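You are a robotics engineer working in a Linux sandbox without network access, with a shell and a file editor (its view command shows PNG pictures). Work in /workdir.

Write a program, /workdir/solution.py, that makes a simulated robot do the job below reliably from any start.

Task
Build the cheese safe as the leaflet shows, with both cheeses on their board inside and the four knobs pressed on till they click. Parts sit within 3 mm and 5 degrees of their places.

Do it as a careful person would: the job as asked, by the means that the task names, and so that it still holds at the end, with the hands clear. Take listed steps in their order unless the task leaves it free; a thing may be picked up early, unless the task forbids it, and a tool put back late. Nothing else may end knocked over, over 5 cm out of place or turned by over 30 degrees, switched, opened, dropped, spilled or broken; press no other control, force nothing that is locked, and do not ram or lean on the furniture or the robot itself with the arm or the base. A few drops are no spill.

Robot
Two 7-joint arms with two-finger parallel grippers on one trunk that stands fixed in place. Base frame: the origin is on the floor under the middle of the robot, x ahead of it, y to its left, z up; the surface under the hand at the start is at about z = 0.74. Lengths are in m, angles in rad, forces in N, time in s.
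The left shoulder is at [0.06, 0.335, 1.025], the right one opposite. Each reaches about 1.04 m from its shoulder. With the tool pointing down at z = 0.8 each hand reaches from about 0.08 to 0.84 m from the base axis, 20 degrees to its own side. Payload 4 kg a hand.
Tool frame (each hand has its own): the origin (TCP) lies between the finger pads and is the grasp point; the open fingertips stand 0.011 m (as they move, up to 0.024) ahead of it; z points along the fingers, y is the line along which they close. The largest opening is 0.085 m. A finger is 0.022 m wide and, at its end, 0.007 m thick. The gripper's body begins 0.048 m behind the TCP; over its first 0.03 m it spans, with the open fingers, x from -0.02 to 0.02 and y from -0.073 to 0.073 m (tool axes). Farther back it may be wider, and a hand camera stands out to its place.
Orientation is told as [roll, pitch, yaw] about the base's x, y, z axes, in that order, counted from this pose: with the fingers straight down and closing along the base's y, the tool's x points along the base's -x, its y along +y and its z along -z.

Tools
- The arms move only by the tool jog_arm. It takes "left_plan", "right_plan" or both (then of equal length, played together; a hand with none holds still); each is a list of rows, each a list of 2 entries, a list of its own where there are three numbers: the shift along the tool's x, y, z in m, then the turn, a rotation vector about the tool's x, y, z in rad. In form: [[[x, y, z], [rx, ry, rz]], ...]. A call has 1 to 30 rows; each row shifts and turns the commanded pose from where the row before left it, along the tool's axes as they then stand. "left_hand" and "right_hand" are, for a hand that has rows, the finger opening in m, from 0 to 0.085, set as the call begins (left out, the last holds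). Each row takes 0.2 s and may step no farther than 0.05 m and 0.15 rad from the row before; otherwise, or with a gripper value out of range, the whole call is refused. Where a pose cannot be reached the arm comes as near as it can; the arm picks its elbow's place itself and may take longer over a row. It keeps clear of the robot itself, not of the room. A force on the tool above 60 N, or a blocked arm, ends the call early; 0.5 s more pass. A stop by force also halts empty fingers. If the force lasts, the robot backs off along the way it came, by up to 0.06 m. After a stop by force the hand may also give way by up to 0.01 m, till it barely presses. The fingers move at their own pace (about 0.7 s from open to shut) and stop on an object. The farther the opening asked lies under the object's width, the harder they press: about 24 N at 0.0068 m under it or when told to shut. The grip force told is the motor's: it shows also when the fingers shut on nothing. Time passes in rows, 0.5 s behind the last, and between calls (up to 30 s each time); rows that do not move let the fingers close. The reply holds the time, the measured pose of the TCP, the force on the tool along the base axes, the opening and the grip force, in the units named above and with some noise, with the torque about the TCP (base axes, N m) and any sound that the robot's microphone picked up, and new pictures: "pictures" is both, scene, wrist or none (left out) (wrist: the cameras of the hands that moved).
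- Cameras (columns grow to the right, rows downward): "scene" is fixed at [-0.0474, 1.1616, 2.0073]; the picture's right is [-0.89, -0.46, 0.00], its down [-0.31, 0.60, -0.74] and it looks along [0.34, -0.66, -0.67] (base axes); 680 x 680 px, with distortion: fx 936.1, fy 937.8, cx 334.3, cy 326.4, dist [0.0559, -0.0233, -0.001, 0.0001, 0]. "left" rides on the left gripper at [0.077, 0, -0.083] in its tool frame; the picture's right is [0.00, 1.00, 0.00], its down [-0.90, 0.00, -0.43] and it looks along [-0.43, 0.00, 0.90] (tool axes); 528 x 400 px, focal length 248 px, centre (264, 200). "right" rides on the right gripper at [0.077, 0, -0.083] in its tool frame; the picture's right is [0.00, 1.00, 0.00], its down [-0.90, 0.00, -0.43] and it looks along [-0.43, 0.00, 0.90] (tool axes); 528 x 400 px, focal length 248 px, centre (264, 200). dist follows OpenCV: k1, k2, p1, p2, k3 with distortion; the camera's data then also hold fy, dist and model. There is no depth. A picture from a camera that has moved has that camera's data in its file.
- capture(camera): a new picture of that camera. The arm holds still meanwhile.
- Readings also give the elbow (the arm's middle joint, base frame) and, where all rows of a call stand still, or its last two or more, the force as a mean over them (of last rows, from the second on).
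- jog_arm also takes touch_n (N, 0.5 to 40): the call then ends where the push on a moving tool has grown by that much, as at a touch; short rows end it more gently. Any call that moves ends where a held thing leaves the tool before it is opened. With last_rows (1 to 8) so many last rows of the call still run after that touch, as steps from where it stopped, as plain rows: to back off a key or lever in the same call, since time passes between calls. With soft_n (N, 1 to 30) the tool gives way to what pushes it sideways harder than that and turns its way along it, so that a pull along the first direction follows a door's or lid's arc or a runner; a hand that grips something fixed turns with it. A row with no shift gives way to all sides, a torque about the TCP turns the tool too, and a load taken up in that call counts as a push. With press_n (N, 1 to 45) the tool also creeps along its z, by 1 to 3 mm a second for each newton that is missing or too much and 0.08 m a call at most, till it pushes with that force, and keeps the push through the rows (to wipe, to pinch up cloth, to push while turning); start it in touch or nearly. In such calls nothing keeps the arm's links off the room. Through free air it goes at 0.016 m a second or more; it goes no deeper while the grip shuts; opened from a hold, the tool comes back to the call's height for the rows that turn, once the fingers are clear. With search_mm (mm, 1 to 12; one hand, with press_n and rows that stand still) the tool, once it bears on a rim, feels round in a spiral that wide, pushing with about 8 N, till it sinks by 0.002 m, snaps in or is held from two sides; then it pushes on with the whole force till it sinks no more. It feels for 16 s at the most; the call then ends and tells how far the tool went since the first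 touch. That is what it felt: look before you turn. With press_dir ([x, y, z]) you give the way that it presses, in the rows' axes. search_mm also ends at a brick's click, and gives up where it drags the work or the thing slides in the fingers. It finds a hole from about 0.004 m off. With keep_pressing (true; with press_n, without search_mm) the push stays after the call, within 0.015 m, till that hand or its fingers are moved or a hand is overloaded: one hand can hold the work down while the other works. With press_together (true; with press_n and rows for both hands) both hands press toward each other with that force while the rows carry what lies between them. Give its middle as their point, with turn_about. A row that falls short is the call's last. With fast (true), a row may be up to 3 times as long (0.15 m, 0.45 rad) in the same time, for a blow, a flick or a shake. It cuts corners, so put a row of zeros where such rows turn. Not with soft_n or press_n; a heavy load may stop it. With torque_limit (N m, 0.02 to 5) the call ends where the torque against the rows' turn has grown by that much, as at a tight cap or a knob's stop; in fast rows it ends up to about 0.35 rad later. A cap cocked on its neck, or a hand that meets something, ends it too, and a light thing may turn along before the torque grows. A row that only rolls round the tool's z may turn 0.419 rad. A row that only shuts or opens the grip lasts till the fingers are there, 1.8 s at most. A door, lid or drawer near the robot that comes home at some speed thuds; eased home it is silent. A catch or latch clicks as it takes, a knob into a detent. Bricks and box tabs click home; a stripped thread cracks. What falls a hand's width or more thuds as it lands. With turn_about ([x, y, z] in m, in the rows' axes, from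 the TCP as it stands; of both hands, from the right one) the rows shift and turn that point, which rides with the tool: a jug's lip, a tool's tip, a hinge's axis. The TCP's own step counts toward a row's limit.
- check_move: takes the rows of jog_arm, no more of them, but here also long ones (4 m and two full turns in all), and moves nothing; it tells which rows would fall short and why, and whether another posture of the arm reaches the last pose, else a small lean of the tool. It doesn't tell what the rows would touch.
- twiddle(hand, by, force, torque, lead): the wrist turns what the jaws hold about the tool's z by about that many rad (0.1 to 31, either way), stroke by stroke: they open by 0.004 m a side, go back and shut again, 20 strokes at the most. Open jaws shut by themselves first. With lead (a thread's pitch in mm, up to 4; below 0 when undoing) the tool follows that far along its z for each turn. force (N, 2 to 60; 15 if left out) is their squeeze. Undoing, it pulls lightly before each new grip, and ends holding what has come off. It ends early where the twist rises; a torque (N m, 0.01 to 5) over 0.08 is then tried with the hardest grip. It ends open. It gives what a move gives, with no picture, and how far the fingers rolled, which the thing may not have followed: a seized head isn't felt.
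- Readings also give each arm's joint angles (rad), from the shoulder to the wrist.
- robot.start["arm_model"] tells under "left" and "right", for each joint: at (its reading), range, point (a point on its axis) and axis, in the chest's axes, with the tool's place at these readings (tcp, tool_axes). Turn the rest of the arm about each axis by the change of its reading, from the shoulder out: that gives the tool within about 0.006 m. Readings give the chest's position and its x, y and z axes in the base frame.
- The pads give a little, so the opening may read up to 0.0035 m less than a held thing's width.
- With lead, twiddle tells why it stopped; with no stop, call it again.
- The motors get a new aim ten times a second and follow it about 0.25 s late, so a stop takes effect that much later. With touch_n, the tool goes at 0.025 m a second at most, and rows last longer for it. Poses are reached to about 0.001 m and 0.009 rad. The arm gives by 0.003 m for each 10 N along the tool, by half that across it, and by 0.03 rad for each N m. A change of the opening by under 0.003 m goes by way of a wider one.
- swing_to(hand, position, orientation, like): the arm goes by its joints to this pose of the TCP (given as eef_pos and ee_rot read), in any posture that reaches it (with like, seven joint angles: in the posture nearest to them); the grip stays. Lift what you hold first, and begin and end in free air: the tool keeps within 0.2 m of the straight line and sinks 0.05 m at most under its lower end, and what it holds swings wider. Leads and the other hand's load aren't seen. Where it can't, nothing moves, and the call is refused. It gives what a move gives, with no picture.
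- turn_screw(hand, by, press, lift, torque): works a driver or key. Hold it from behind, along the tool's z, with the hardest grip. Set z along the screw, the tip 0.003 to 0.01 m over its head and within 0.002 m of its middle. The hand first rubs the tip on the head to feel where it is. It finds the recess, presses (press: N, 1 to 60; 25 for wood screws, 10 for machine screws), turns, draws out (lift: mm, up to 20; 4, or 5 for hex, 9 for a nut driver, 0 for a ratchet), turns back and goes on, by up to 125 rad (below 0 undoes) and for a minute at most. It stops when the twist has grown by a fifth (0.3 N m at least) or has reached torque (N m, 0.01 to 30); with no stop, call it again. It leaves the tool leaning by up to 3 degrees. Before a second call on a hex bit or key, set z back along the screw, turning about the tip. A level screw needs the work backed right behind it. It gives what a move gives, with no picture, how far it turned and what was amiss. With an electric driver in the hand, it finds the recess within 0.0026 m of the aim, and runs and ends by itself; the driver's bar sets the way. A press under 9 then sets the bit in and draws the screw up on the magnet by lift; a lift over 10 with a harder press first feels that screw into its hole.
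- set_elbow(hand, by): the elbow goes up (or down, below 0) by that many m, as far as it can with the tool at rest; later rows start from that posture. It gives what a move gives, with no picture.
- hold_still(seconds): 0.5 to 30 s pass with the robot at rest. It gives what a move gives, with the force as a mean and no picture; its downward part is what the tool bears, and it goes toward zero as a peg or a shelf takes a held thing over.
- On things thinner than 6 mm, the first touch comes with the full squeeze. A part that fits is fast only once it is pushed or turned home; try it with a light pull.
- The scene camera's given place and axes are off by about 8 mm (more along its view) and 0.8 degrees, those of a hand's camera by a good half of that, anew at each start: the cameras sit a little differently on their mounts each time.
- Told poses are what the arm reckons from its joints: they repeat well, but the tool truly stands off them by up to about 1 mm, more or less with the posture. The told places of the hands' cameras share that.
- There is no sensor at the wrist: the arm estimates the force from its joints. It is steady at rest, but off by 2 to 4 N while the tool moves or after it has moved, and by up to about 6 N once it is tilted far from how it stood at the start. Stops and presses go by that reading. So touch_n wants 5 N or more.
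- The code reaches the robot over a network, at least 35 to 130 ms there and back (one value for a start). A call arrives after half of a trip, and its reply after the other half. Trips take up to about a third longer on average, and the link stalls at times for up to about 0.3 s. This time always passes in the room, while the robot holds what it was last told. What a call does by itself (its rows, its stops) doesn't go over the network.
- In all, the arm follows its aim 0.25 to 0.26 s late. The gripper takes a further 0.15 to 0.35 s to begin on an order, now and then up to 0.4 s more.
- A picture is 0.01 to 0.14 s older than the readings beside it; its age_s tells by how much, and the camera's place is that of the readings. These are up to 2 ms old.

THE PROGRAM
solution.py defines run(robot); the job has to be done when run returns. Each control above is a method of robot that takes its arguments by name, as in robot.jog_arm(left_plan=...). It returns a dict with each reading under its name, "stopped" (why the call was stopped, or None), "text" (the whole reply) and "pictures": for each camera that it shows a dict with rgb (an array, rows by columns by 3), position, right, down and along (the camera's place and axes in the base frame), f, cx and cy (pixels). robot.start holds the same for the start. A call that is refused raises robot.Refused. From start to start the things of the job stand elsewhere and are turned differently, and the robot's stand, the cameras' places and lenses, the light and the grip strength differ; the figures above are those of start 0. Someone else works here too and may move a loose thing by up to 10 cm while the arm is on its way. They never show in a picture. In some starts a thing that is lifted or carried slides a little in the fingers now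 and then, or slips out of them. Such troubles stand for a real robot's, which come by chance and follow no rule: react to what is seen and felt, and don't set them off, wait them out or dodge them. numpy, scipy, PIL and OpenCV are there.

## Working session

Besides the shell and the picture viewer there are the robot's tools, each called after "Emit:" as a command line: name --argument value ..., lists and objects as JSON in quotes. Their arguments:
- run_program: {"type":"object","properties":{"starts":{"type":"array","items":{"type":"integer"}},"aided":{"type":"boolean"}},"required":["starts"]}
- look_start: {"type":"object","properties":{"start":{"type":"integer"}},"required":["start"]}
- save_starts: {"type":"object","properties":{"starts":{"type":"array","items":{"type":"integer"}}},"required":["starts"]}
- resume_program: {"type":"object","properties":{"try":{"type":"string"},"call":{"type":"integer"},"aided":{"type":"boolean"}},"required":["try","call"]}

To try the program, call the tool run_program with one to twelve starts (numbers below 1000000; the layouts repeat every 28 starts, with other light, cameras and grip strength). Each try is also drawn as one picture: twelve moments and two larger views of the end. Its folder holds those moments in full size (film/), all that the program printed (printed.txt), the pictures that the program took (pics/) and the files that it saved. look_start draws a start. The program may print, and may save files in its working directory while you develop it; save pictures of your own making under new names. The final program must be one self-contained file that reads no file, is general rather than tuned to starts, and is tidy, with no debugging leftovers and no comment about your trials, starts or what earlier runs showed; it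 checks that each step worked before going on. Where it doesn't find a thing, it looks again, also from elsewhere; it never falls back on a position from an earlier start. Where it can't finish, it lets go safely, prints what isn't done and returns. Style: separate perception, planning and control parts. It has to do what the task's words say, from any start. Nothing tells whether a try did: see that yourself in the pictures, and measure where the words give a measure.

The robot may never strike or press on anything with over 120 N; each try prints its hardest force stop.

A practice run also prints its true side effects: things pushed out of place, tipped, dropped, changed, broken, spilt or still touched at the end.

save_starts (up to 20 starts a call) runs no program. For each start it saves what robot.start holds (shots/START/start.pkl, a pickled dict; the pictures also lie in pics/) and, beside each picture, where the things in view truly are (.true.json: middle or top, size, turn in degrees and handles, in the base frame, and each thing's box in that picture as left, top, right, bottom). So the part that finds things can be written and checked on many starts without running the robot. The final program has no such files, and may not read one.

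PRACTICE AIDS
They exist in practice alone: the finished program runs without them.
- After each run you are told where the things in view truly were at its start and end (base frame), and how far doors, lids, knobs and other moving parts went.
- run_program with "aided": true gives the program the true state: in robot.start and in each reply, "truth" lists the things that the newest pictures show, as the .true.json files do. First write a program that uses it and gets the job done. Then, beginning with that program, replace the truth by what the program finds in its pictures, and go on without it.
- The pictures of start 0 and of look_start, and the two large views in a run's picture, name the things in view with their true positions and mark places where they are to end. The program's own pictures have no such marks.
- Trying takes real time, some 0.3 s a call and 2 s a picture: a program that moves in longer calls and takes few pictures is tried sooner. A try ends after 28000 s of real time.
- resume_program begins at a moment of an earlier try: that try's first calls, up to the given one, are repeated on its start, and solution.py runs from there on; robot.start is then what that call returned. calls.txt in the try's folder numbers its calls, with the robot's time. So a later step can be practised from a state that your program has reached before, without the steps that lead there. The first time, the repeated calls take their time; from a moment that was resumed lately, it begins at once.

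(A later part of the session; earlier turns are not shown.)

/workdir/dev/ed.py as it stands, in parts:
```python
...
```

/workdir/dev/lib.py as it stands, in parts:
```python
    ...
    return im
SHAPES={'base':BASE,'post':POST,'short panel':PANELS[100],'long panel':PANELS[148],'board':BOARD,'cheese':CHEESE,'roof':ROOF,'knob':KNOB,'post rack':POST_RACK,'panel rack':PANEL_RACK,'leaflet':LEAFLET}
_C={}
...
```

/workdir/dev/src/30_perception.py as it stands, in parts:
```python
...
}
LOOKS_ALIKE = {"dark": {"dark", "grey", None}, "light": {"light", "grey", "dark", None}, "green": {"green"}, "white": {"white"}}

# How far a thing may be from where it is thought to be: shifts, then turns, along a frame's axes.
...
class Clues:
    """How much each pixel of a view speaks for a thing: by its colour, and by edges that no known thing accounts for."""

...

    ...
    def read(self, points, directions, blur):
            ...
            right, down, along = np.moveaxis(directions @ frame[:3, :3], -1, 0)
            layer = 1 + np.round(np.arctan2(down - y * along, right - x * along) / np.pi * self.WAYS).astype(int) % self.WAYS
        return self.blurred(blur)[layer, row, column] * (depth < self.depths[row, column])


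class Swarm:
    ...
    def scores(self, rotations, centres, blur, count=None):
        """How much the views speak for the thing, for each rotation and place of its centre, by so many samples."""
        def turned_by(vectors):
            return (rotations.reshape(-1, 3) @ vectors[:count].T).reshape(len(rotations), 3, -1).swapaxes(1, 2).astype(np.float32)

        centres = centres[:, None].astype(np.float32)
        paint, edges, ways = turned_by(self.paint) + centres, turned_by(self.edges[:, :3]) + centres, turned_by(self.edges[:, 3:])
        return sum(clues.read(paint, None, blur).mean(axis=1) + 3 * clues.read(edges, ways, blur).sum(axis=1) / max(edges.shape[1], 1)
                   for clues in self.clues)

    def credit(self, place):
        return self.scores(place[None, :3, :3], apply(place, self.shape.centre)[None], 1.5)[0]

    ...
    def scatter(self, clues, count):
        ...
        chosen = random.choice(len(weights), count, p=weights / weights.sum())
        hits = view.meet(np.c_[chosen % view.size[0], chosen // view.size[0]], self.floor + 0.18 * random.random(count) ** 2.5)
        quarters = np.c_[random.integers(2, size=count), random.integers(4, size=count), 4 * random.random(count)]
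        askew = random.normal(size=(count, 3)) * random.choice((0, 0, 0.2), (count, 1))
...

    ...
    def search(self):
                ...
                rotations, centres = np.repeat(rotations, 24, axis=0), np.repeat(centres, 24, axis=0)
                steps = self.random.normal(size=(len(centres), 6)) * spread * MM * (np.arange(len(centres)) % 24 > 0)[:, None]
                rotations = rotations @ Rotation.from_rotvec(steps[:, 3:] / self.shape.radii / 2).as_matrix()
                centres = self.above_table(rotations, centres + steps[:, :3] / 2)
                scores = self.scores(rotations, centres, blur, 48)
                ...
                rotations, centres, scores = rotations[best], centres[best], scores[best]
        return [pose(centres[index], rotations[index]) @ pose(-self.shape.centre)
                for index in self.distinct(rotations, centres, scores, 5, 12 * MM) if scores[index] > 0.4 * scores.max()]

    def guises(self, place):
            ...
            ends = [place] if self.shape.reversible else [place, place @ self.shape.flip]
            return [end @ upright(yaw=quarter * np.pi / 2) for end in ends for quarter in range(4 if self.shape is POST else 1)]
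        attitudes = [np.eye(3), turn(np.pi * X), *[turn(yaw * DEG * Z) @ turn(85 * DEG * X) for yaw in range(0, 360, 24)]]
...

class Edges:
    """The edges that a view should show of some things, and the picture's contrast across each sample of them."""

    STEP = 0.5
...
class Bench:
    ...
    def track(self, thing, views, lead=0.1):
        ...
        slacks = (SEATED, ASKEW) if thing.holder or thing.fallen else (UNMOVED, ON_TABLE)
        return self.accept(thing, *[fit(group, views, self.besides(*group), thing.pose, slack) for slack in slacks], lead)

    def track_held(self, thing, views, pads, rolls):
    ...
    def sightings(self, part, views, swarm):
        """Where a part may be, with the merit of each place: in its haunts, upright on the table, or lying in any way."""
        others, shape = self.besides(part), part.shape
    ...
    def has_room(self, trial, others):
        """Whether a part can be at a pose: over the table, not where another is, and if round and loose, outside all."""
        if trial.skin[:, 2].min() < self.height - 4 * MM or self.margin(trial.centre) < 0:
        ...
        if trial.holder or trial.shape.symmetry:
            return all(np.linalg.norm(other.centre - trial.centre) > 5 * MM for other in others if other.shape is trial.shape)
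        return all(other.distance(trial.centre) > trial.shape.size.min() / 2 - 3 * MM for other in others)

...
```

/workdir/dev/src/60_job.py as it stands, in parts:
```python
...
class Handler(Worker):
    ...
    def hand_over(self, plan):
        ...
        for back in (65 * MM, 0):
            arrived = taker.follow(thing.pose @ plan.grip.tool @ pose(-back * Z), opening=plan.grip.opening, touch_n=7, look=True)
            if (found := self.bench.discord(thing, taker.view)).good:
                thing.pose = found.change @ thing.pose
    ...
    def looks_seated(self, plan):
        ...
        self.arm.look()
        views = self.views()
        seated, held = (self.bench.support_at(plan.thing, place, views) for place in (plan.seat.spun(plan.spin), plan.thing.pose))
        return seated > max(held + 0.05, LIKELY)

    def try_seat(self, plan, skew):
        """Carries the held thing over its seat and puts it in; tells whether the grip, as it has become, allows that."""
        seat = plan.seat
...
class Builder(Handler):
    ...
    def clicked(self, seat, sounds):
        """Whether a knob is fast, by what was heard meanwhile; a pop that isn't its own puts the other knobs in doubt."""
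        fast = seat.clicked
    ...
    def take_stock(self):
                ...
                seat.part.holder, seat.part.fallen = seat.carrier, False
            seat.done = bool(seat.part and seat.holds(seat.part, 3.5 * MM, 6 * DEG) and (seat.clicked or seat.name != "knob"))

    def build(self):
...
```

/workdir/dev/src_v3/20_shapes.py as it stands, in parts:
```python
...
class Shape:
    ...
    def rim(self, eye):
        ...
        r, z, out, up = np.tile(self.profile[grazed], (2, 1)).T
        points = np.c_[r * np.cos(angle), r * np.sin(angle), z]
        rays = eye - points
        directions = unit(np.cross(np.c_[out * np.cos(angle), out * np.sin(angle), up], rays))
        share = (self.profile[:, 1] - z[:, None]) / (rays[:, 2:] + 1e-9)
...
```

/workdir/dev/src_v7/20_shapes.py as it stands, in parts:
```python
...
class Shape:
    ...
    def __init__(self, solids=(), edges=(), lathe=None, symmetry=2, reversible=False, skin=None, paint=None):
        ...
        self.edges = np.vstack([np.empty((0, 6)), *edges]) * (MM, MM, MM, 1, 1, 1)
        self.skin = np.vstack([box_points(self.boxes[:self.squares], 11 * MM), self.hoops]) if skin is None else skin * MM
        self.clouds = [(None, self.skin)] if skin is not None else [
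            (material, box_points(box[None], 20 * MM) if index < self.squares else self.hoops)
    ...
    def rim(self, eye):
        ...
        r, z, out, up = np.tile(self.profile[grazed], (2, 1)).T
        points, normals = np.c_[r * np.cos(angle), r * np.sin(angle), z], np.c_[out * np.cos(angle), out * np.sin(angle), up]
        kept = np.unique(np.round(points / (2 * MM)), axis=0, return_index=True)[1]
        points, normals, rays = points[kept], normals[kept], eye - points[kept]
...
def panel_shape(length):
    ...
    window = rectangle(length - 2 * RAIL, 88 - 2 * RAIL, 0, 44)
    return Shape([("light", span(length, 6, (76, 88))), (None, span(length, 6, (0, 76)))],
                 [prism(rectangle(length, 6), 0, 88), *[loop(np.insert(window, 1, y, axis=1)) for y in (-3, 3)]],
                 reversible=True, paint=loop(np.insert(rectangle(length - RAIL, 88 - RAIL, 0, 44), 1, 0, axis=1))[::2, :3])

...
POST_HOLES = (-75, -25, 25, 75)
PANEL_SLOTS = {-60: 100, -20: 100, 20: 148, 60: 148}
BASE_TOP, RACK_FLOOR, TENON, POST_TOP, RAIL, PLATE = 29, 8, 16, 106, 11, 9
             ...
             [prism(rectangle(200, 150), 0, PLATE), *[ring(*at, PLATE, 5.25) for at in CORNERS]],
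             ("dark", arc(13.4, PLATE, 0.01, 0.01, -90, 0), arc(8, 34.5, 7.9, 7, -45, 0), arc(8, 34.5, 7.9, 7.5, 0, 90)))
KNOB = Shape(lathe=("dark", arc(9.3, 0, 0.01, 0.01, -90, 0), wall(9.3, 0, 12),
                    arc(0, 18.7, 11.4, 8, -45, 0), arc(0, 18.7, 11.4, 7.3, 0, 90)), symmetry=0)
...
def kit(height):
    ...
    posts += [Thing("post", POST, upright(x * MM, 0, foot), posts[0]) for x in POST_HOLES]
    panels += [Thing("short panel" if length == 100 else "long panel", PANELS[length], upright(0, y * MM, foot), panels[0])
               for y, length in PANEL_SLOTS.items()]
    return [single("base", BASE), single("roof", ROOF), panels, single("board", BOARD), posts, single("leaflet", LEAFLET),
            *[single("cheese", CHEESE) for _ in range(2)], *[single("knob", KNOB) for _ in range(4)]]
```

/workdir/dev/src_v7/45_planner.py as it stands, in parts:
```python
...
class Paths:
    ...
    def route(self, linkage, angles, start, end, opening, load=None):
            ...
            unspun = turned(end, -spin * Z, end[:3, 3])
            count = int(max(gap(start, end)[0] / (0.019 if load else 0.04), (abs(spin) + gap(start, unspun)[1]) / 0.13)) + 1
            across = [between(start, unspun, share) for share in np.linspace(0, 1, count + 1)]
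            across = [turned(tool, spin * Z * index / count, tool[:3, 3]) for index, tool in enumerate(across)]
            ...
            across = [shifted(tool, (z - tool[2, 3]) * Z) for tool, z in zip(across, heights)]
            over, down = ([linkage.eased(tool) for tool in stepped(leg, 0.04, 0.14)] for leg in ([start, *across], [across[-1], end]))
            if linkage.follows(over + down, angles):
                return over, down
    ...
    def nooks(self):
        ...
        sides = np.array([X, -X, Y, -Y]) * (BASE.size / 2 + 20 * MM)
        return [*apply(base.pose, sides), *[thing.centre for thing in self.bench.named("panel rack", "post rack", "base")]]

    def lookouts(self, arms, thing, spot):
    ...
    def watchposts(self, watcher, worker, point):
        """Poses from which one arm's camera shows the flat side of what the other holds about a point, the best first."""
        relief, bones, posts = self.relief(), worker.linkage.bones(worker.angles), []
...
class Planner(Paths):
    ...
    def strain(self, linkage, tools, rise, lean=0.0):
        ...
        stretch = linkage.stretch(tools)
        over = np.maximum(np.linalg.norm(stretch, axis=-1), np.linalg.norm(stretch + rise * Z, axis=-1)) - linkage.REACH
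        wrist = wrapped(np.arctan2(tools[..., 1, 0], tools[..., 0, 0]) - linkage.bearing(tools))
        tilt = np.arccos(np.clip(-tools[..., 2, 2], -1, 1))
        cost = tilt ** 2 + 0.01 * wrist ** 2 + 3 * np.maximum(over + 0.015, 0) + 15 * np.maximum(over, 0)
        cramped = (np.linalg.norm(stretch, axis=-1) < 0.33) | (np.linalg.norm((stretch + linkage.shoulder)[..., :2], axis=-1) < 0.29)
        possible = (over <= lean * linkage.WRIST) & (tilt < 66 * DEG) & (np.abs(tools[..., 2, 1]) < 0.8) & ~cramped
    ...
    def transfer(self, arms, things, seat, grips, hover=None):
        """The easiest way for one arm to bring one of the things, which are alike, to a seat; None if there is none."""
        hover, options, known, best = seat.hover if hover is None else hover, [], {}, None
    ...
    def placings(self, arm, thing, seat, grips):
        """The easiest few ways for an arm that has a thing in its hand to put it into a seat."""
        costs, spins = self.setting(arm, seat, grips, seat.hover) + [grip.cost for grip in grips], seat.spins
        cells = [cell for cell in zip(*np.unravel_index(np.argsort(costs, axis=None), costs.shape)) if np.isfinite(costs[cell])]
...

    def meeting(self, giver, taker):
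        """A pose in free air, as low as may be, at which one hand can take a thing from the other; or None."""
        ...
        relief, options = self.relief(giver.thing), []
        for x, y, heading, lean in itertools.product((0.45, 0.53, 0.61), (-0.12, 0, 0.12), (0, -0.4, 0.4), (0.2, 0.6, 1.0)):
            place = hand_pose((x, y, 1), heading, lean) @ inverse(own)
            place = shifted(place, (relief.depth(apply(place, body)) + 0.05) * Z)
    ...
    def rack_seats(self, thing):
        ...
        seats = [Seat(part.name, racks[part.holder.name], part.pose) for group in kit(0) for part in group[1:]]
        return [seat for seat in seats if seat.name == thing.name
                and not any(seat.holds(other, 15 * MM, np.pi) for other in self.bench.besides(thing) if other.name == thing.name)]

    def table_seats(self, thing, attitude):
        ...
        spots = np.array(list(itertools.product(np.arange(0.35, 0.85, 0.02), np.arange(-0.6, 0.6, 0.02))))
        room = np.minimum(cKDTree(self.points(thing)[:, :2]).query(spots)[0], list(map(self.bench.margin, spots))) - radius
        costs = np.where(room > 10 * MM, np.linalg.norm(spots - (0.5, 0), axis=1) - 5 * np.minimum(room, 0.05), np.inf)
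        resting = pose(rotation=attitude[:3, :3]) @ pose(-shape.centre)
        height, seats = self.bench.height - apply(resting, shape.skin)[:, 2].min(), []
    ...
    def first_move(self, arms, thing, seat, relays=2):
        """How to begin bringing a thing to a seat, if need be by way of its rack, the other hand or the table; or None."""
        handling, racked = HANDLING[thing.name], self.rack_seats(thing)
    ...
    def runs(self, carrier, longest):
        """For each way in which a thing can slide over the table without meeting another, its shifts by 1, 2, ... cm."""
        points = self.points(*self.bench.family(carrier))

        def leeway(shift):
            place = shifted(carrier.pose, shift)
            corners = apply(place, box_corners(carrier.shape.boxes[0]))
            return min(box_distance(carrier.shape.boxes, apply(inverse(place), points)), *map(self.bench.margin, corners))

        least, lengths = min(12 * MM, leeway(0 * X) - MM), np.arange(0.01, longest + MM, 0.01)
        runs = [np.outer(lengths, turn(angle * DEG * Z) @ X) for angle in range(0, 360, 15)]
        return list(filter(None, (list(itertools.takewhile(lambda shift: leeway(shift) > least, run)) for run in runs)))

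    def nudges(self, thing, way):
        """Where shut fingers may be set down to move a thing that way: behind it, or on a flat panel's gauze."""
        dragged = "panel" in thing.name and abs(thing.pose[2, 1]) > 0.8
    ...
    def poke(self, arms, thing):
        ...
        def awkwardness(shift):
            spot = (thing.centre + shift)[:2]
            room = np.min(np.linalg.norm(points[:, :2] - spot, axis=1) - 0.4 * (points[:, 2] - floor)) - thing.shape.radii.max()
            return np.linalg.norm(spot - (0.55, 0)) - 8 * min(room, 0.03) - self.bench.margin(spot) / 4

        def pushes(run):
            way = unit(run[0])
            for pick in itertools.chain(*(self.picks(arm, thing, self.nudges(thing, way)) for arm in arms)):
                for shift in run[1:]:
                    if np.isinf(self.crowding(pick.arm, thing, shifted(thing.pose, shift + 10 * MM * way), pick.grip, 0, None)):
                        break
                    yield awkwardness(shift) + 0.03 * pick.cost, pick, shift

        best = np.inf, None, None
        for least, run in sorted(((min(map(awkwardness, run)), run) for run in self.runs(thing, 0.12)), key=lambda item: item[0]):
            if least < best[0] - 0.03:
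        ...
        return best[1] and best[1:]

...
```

```bash
cd /workdir/dev; export OMP_NUM_THREADS=1; rm -rf src_v8; cp -r src src_v8; cat > e1.py <<'E'
from ed import *
# shapes
sub(S,'''        self.skin = np.vstack([box_points(self.boxes[:self.squares], 11 * MM), self.hoops]) if skin is None else skin * MM
''','''        surface = np.vstack([box_points(self.boxes[:self.squares], 11 * MM), self.hoops])
        self.skin = surface if skin is None else skin * MM
''')
sub(S,'''        points, normals = np.c_[r * np.cos(angle), r * np.sin(angle), z], np.c_[out * np.cos(angle), out * np.sin(angle), up]
''','''        points = np.c_[r * np.cos(angle), r * np.sin(angle), z]
        normals = np.c_[out * np.cos(angle), out * np.sin(angle), up]
''')
sub(S,'''    return Shape([("light", span(length, 6, (76, 88)))''','''    rails = np.insert(rectangle(length - RAIL, 88 - RAIL, 0, 44), 1, 0, axis=1)
    return Shape([("light", span(length, 6, (76, 88)))''')
sub(S,'paint=loop(np.insert(rectangle(length - RAIL, 88 - RAIL, 0, 44), 1, 0, axis=1))[::2, :3])','paint=loop(rails)[::2, :3])')
sub(S,'''-90, 0), arc(8, 34.5, 7.9, 7, -45, 0), arc''','''-90, 0),
              arc(8, 34.5, 7.9, 7, -45, 0), arc''')
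sub(S,'''    panels += [Thing("short panel" if length == 100 else "long panel", PANELS[length], upright(0, y * MM, foot), panels[0])
               for y, length in PANEL_SLOTS.items()]
    return [single("base", BASE), single("roof", ROOF), panels, single("board", BOARD), posts, single("leaflet", LEAFLET),
            *[single("cheese", CHEESE) for _ in range(2)], *[single("knob", KNOB) for _ in range(4)]]
''','''    panels += [Thing(name, PARTS[name], upright(0, y * MM, foot), panels[0]) for y, name in PANEL_SLOTS.items()]
    small = [single(name, PARTS[name]) for name in ["cheese"] * 2 + ["knob"] * 4]
    return [single("base", BASE), single("roof", ROOF), panels, single("board", BOARD), posts,
            single("leaflet", LEAFLET), *small]
''')
sub(S,'{-60: 100, -20: 100, 20: 148, 60: 148}','{-60: "short panel", -20: "short panel", 20: "long panel", 60: "long panel"}')
# perception
sub(V,'''"dark", None}, "green"''','''"dark", None},
               "green"''')
sub(V,"by its colour, and by edges that no known thing accounts for.","by its colour, and by edges that no known thing has.")
sub(V,'''            layer = 1 + np.round(np.arctan2(down - y * along, right - x * along) / np.pi * self.WAYS).astype(int) % self.WAYS
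''','''            slant = np.arctan2(down - y * along, right - x * along)
            layer = 1 + np.round(slant / np.pi * self.WAYS).astype(int) % self.WAYS
''')
redef(V,'        def turned_by(vectors):','    def credit','''        def turned_by(vectors):
            stacked = (rotations.reshape(-1, 3) @ vectors[:count].T).reshape(len(rotations), 3, -1)
            return stacked.swapaxes(1, 2).astype(np.float32)

        centres, ways = centres[:, None].astype(np.float32), turned_by(self.edges[:, 3:])
        paint, edges = turned_by(self.paint) + centres, turned_by(self.edges[:, :3]) + centres
        return sum(clues.read(paint, None, blur).mean(axis=1)
                   + 3 * clues.read(edges, ways, blur).sum(axis=1) / max(edges.shape[1], 1) for clues in self.clues)

''')
sub(V,'''        hits = view.meet(np.c_[chosen % view.size[0], chosen // view.size[0]], self.floor + 0.18 * random.random(count) ** 2.5)
''','''        heights = self.floor + 0.18 * random.random(count) ** 2.5
        hits = view.meet(np.c_[chosen % view.size[0], chosen // view.size[0]], heights)
''')
sub(V,'''                steps = self.random.normal(size=(len(centres), 6)) * spread * MM * (np.arange(len(centres)) % 24 > 0)[:, None]
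''','''                steps = self.random.normal(size=(len(centres), 6)) * spread * MM
                steps[::24] = 0
''')
sub(V,'''        return [pose(centres[index], rotations[index]) @ pose(-self.shape.centre)
                for index in self.distinct(rotations, centres, scores, 5, 12 * MM) if scores[index] > 0.4 * scores.max()]
''','''        best = self.distinct(rotations, centres, scores, 5, 12 * MM)
        return [self.centred(centres[index], rotations[index]) for index in best if scores[index] > 0.4 * scores.max()]

    def centred(self, centre, rotation):
        return pose(centre, rotation) @ pose(-self.shape.centre)
''')
redef(V,'''            return [end @ upright(yaw=quarter''','''

class Edges''','''            quarters = range(4 if self.shape is POST else 1)
            return [end @ upright(yaw=quarter * np.pi / 2) for end in ends for quarter in quarters]
        lying = [turn(yaw * DEG * Z) @ turn(85 * DEG * X) for yaw in range(0, 360, 24)]
        centre = apply(place, self.shape.centre)
        return [place] + [self.centred(centre, attitude) for attitude in (np.eye(3), turn(np.pi * X), *lying)]
''')
sub(V,'''        return self.accept(thing, *[fit(group, views, self.besides(*group), thing.pose, slack) for slack in slacks], lead)
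''','''        fits = [fit(group, views, self.besides(*group), thing.pose, slack) for slack in slacks]
        return self.accept(thing, *fits, lead)
''')
sub(V,"Where a part may be, with the merit of each place: in its haunts, upright on the table, or lying in any way.","Where a part may be, each place with its merit: in its haunts, upright on the table, or lying in any way.")
sub(V,"Whether a part can be at a pose: over the table, not where another is, and if round and loose, outside all.","Whether a part can be at a pose: over the table, not where its twin is, and not sunk into other things.")
sub(V,'''            return all(np.linalg.norm(other.centre - trial.centre) > 5 * MM for other in others if other.shape is trial.shape)
''','''            twins = [other for other in others if other.shape is trial.shape]
            return all(np.linalg.norm(twin.centre - trial.centre) > 5 * MM for twin in twins)
''')
# control
sub(C,'''            options[self.side + "_plan"] = [[step[:3, 3].tolist(), turn_vector(step[:3, :3]).tolist()] for step in steps]
''','''            rows = [[step[:3, 3].tolist(), turn_vector(step[:3, :3]).tolist()] for step in steps]
            options[self.side + "_plan"] = rows
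''')
# job
sub(J,'''            arrived = taker.follow(thing.pose @ plan.grip.tool @ pose(-back * Z), opening=plan.grip.opening, touch_n=7, look=True)
''','''            target = thing.pose @ plan.grip.tool @ pose(-back * Z)
            arrived = taker.follow(target, opening=plan.grip.opening, touch_n=7, look=True)
''')
sub(J,'''        views = self.views()
        seated, held = (self.bench.support_at(plan.thing, place, views) for place in (plan.seat.spun(plan.spin), plan.thing.pose))
''','''        views, places = self.views(), (plan.seat.spun(plan.spin), plan.thing.pose)
        seated, held = (self.bench.support_at(plan.thing, place, views) for place in places)
''')
sub(J,"Carries the held thing over its seat and puts it in; tells whether the grip, as it has become, allows that.","Carries the held thing over its seat and puts it in; tells whether the grip still allows that.")
sub(J,"Whether a knob is fast, by what was heard meanwhile; a pop that isn't its own puts the other knobs in doubt.","Whether a knob is fast, by what was heard; a pop that isn't its own puts the other knobs in doubt.")
sub(J,'''            seat.done = bool(seat.part and seat.holds(seat.part, 3.5 * MM, 6 * DEG) and (seat.clicked or seat.name != "knob"))
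''','''            fast = seat.clicked or seat.name != "knob"
            seat.done = bool(seat.part and seat.holds(seat.part, 3.5 * MM, 6 * DEG) and fast)
''')
# planner
sub(P,'''            count = int(max(gap(start, end)[0] / (0.019 if load else 0.04), (abs(spin) + gap(start, unspun)[1]) / 0.13)) + 1
''','''            length, angle = gap(start, unspun)
            count = int(max(length / (0.019 if load else 0.04), (abs(spin) + angle) / 0.13)) + 1
''')
sub(P,'''            over, down = ([linkage.eased(tool) for tool in stepped(leg, 0.04, 0.14)] for leg in ([start, *across], [across[-1], end]))
''','''            legs = [start, *across], [across[-1], end]
            over, down = ([linkage.eased(tool) for tool in stepped(leg, 0.04, 0.14)] for leg in legs)
''')
sub(P,'''        return [*apply(base.pose, sides), *[thing.centre for thing in self.bench.named("panel rack", "post rack", "base")]]
''','''        middles = [thing.centre for thing in self.bench.named("panel rack", "post rack", "base")]
        return [*apply(base.pose, sides), *middles]
''')
sub(P,"Poses from which one arm's camera shows the flat side of what the other holds about a point, the best first.","Poses from which one arm's camera shows the flat side of what the other holds at a point, the best first.")
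redef(P,'''        over = np.maximum(np.linalg.norm(stretch, axis=-1), np''','''        wrist = wrapped''','''        length = np.linalg.norm(stretch, axis=-1)
        over = np.maximum(length, np.linalg.norm(stretch + rise * Z, axis=-1)) - linkage.REACH
''')
sub(P,"cramped = (np.linalg.norm(stretch, axis=-1) < 0.33) |","cramped = (length < 0.33) |")
sub(P,"The easiest way for one arm to bring one of the things, which are alike, to a seat; None if there is none.","The easiest way for one arm to bring one of the things, which are alike, to a seat; or None.")
redef(P,'''        costs, spins = self.setting(arm, seat, grips, seat.hover)''','''    def meeting''','''        def placing(row, column):
            spin, grip = seat.spins[row], grips[column]
            crowding = self.crowding(arm, thing, seat.spun(spin), grip, seat.hover, seat.carrier)
            return Transfer(costs[row, column] + crowding, arm, thing, grip, seat, spin)

        costs = self.setting(arm, seat, grips, seat.hover) + [grip.cost for grip in grips]
        cells = zip(*np.unravel_index(np.argsort(costs, axis=None), costs.shape))
        return easiest(placing(*cell) for cell in cells if np.isfinite(costs[cell]))

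''')
sub(P,'''        for x, y, heading, lean in itertools.product((0.45, 0.53, 0.61), (-0.12, 0, 0.12), (0, -0.4, 0.4), (0.2, 0.6, 1.0)):
''','''        choices = itertools.product((0.45, 0.53, 0.61), (-0.12, 0, 0.12), (0, -0.4, 0.4), (0.2, 0.6, 1.0))
        for x, y, heading, lean in choices:
''')
sub(P,'''        return [seat for seat in seats if seat.name == thing.name
                and not any(seat.holds(other, 15 * MM, np.pi) for other in self.bench.besides(thing) if other.name == thing.name)]
''','''        twins = [other for other in self.bench.besides(thing) if other.name == thing.name]
        return [seat for seat in seats
                if seat.name == thing.name and not any(seat.holds(twin, 15 * MM, np.pi) for twin in twins)]
''')
sub(P,'''        room = np.minimum(cKDTree(self.points(thing)[:, :2]).query(spots)[0], list(map(self.bench.margin, spots))) - radius
        costs = np.where(room > 10 * MM, np.linalg.norm(spots - (0.5, 0), axis=1) - 5 * np.minimum(room, 0.05), np.inf)
''','''        nearest = cKDTree(self.points(thing)[:, :2]).query(spots)[0]
        room = np.minimum(nearest, list(map(self.bench.margin, spots))) - radius
        costs = np.where(room > 10 * MM, np.linalg.norm(spots - (0.5, 0), axis=1) - 5 * np.minimum(room, 0.05), np.inf)
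''')
sub(P,"How to begin bringing a thing to a seat, if need be by way of its rack, the other hand or the table; or None.","How to begin bringing a thing to a seat, if need be by way of its rack, the other hand or the table.")
sub(P,"For each way in which a thing can slide over the table without meeting another, its shifts by 1, 2, ... cm.","For each way in which a thing can slide freely over the table, its shifts by 1, 2, ... cm.")
redef(P,'''        def leeway(shift):''','''    def nudges''','''        def leeway(shift):
            place = shifted(carrier.pose, shift)
            margins = map(self.bench.margin, apply(place, box_corners(carrier.shape.boxes[0])))
            return min(box_distance(carrier.shape.boxes, apply(inverse(place), points)), *margins)

        least, lengths = min(12 * MM, leeway(0 * X) - MM), np.arange(0.01, longest + MM, 0.01)
        runs = (np.outer(lengths, turn(angle * DEG * Z) @ X) for angle in range(0, 360, 15))
        runs = (list(itertools.takewhile(lambda shift: leeway(shift) > least, run)) for run in runs)
        return [run for run in runs if run]

''')
redef(P,'''            room = np.min(np.linalg.norm(points[:, :2] - spot''','''        return best[1] and''','''            room = np.min(np.linalg.norm(points[:, :2] - spot, axis=1) - 0.4 * (points[:, 2] - floor))
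            room = min(room - thing.shape.radii.max(), 0.03)
            return np.linalg.norm(spot - (0.55, 0)) - 8 * room - self.bench.margin(spot) / 4

        def pushes(run):
            way = unit(run[0])
            for pick in itertools.chain(*(self.picks(arm, thing, self.nudges(thing, way)) for arm in arms)):
                for shift in run[1:]:
                    place = shifted(thing.pose, shift + 10 * MM * way)
                    if np.isinf(self.crowding(pick.arm, thing, place, pick.grip, 0, None)):
                        break
                    yield awkwardness(shift) + 0.03 * pick.cost, pick, shift

        best, rated = (np.inf, None, None), [(min(map(awkwardness, run)), run) for run in self.runs(thing, 0.12)]
        for least, run in sorted(rated, key=lambda entry: entry[0]):
            if least < best[0] - 0.03:
                best = min([best, *pushes(run)], key=lambda push: push[0])
''')
E
python e1.py; awk 'length>120 {print FILENAME":"FNR":"$0}' src/*.py; grep -n "PANEL_SLOTS\|PANELS" src/*.py
```

```text
src/45_planner.py:25:        return turned(self.tool @ pose(-6 * MM * Z), self.outward * 7 * DEG * self.tool[:3, 0], apply(self.pads, 4 * MM * Z))
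src/45_planner.py:69:        """The grips by which it is taken up after a fall; those for posts and panels leave the top to the other hand."""
src/45_planner.py:81:                grips.append(Grip(pose(point - 9 * MM * face, across), RAIL * MM, 18 * MM, 0.8 + 0.08 * min(index, 5), way))
src/45_planner.py:159:        return np.linalg.norm(apply(error, shape.centre) - shape.centre) < distance and max(tilt_of(error), twisted) < angle
src/20_shapes.py:146:PANEL_SLOTS = {-60: "short panel", -20: "short panel", 20: "long panel", 60: "long panel"}
src/20_shapes.py:154:PANELS = {length: panel_shape(length) for length in (100, 148)}
src/20_shapes.py:165:PARTS = {"board": BOARD, "cheese": CHEESE, "post": POST, "short panel": PANELS[100], "long panel": PANELS[148],
src/20_shapes.py:258:    panels += [Thing(name, PARTS[name], upright(0, y * MM, foot), panels[0]) for y, name in PANEL_SLOTS.items()]
```

```bash
cd /workdir/dev; export OMP_NUM_THREADS=1; cat > e1.py <<'E'
from ed import *
sub(P,'''        return turned(self.tool @ pose(-6 * MM * Z), self.outward * 7 * DEG * self.tool[:3, 0], apply(self.pads, 4 * MM * Z))
''','''        roll = self.outward * 7 * DEG * self.tool[:3, 0]
        return turned(self.tool @ pose(-6 * MM * Z), roll, apply(self.pads, 4 * MM * Z))
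''')
sub(P,"The grips by which it is taken up after a fall; those for posts and panels leave the top to the other hand.","The grips by which it is taken up after a fall; on posts and panels they leave the top to the other hand.")
sub(P,'''                grips.append(Grip(pose(point - 9 * MM * face, across), RAIL * MM, 18 * MM, 0.8 + 0.08 * min(index, 5), way))
''','''                pads = pose(point - 9 * MM * face, across)
                grips.append(Grip(pads, RAIL * MM, 18 * MM, 0.8 + 0.08 * min(index, 5), way))
''')
sub(P,'''        return np.linalg.norm(apply(error, shape.centre) - shape.centre) < distance and max(tilt_of(error), twisted) < angle
''','''        off = np.linalg.norm(apply(error, shape.centre) - shape.centre)
        return off < distance and max(tilt_of(error), twisted) < angle
''')
sub(S,'PANELS = {length: panel_shape(length) for length in (100, 148)}\n','')
sub(S,'''"short panel": PANELS[100], "long panel": PANELS[148],
         "roof": ROOF''','''"short panel": panel_shape(100),
         "long panel": panel_shape(148), "roof": ROOF''')
E
python e1.py; sed -i "s/^SHAPES={/PANELS={100:PARTS['short panel'],148:PARTS['long panel']}\nSHAPES={/" lib.py; awk 'length>120 {print FILENAME":"FNR":"$0}' src/*.py
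cat > lint.py <<'E'
import ast,glob,collections,builtins
s=''.join(open(f).read() for f in sorted(glob.glob('/workdir/dev/src/*.py')));t=ast.parse(s)
use=collections.Counter();defs=[]
for n in ast.walk(t):
    if isinstance(n,ast.Name) and isinstance(n.ctx,ast.Load): use[n.id]+=1
    if isinstance(n,ast.Attribute) and isinstance(n.ctx,ast.Load): use[n.attr]+=1
    if isinstance(n,(ast.FunctionDef,ast.ClassDef)): defs.append(n.name)
    if isinstance(n,ast.Name) and isinstance(n.ctx,ast.Store): defs.append(n.id)
    if isinstance(n,ast.Attribute) and isinstance(n.ctx,ast.Store): defs.append(n.attr)
    if isinstance(n,ast.alias): defs.append((n.asname or n.name))
    if isinstance(n,ast.arg): defs.append(n.arg)
print('unused',sorted({d for d in defs if not use[d]}))
print('undefined',{n.id for n in ast.walk(t) if isinstance(n,ast.Name) and n.id not in defs and not hasattr(builtins,n.id)}-{'refusal','mishap','trouble'})
for f in ast.walk(t):
    if isinstance(f,ast.FunctionDef):
        ld={n.id for n in ast.walk(f) if isinstance(n,ast.Name) and isinstance(n.ctx,ast.Load)}
        st={n.id for n in ast.walk(f) if isinstance(n,ast.Name) and isinstance(n.ctx,ast.Store)}|{a.arg for a in f.args.args}
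        if st-ld-{'_','self'}: print(f.name,st-ld-{'_','self'})
E
python lint.py; cat r1.py | head -30
```

```text
unused ['_']
undefined set()
# offline: replay the reviews of a run
from lib import *
from p1 import NAMES,A
import sys,os
def reviews(run): return [f for f in run_data(run)[1] if f['n']==-1]
_O={}
def outline_of(run):
    if run not in _O: _O[run]=Chart(views_of(pics(run)[:8])[0],*Bench.AREA).table(0.74)
    return _O[run]
def restore(run,f):
    P=run_data(run)[0];B=Bench();B.outline=outline_of(run);B.height=f['height']
    B.things=[Thing(b[0],SHAPES[b[0]],b[1].copy(),None,b[3],b[4]) for b in f['bench']]
    for t,b in zip(B.things,f['bench']):
        t.holder=None if b[2] is None else B.things[b[2]]
        if len(b)>5: t.haunts=[(None if h is None else B.things[h],p) for h,p in b[5]]
    views=[]
    for n,m,bal in zip(f['ns'],f['mounts'],f['balance']):
        s=P[n];c=Camera();c.mount,c.balance=m,bal;views.append(View(s['pic'],c,tool_of(s['out'],s['side']),s['out'][s['side']+'_width']))
    T=[]
    for n in f['ns']:
        tr=P[n]['out'].get('truth') or [];T+=tr['things'] if isinstance(tr,dict) else tr
    return B,views,T
def err(t,T,B=None):
    m=[x for x in T if NAMES.get(x['name'])==t.name and not (B and any(np.linalg.norm(o.centre-x['centre'])<0.012 for o in B.things if o.name==t.name and not o.astray))]
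    if not m: return '?'
    x=min(m,key=lambda x:np.linalg.norm(t.centre-x['centre']));return f"{np.linalg.norm(t.centre-x['centre'])*1e3:.0f}mm t{tilt_of(t.pose)/DEG:.0f}/{x['tilt']}"
def arms_of(run): st=load_log(run)[0][2];return [A(st,'left'),A(st,'right')]
def cases(args):
    for arg in args:
        run,*ns=arg.split(':');run='026_start'+run if '_' not in run else run
```

```bash
cd /workdir/dev; ls; wc -l src/*; cat build.sh
```

```text
__pycache__
a.png
b.png
build.sh
c2.py
cal0.pkl
colours.py
d1.py
d2.py
d3.py
e1.py
ed.py
exp
fitdev.py
g1.py
h1.py
h2.py
h3.py
h4.py
hs.py
ins.sh
k1.py
k2.py
kn.py
layouts.png
layouts.py
lib.py
lint.py
m1.py
m2.py
m3.py
m4.py
m5.py
p1.py
pin.py
plot_layouts.py
q1.py
q2.py
r1.py
r2.py
r3.py
r4.py
r5.py
reach.py
sf.py
sheet0.png
sheet12.png
sheet18.png
sheet24.png
sheet6.png
slips.py
src
src_v2
src_v3
src_v4
src_v4b
src_v5
src_v6
src_v7
src_v8
t1.py
t2.py
t3.py
t4.py
t5.py
t_c.py
t_k.py
t_o.py
t_sw.py
t_v.py
trace.py
util.py
v1_dev.py
x.py
    34 src/00_head.py
   127 src/10_geometry.py
   260 src/20_shapes.py
   736 src/30_perception.py
    93 src/40_linkage.py
   617 src/45_planner.py
   119 src/50_control.py
   599 src/60_job.py
  2585 total
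#!/bin/bash
# build.sh            -> dev build with tracing;  build.sh RUN UPTO -> dev build that replays;  build.sh final
cd /workdir
cat dev/src/*.py > solution.py
if [ "$1" != final ]; then
  R=""; while [ -n "$1" ]; do R="$R('$1', $2), "; shift 2; done; echo "_RESUME = [$R]" >> solution.py
  echo "_FAULTS = ${FAULTS:-{\}}" >> solution.py
  cat dev/trace.py >> solution.py
fi
python -c "import ast;ast.parse(open('solution.py').read())" && wc -l solution.py
```

```bash
cd /workdir/dev; export OMP_NUM_THREADS=1
./build.sh final; (time timeout 500 python k1.py "" 1 0) 2>&1 | tail -15; python lint.py
```

```text
2585 solution.py
board 1 / 1 steps [0 1]
cheese 2 / 2 steps [0 2]
post 4 / 4 steps [0 4]
short panel 2 / 2 steps [0 2]
long panel 2 / 2 steps [0 2]
roof 1 / 1 steps [0 1]
knob 4 / 4 steps [0 4]

real	0m24.440s
user	0m24.011s
sys	0m0.291s
unused ['_']
undefined set()
```

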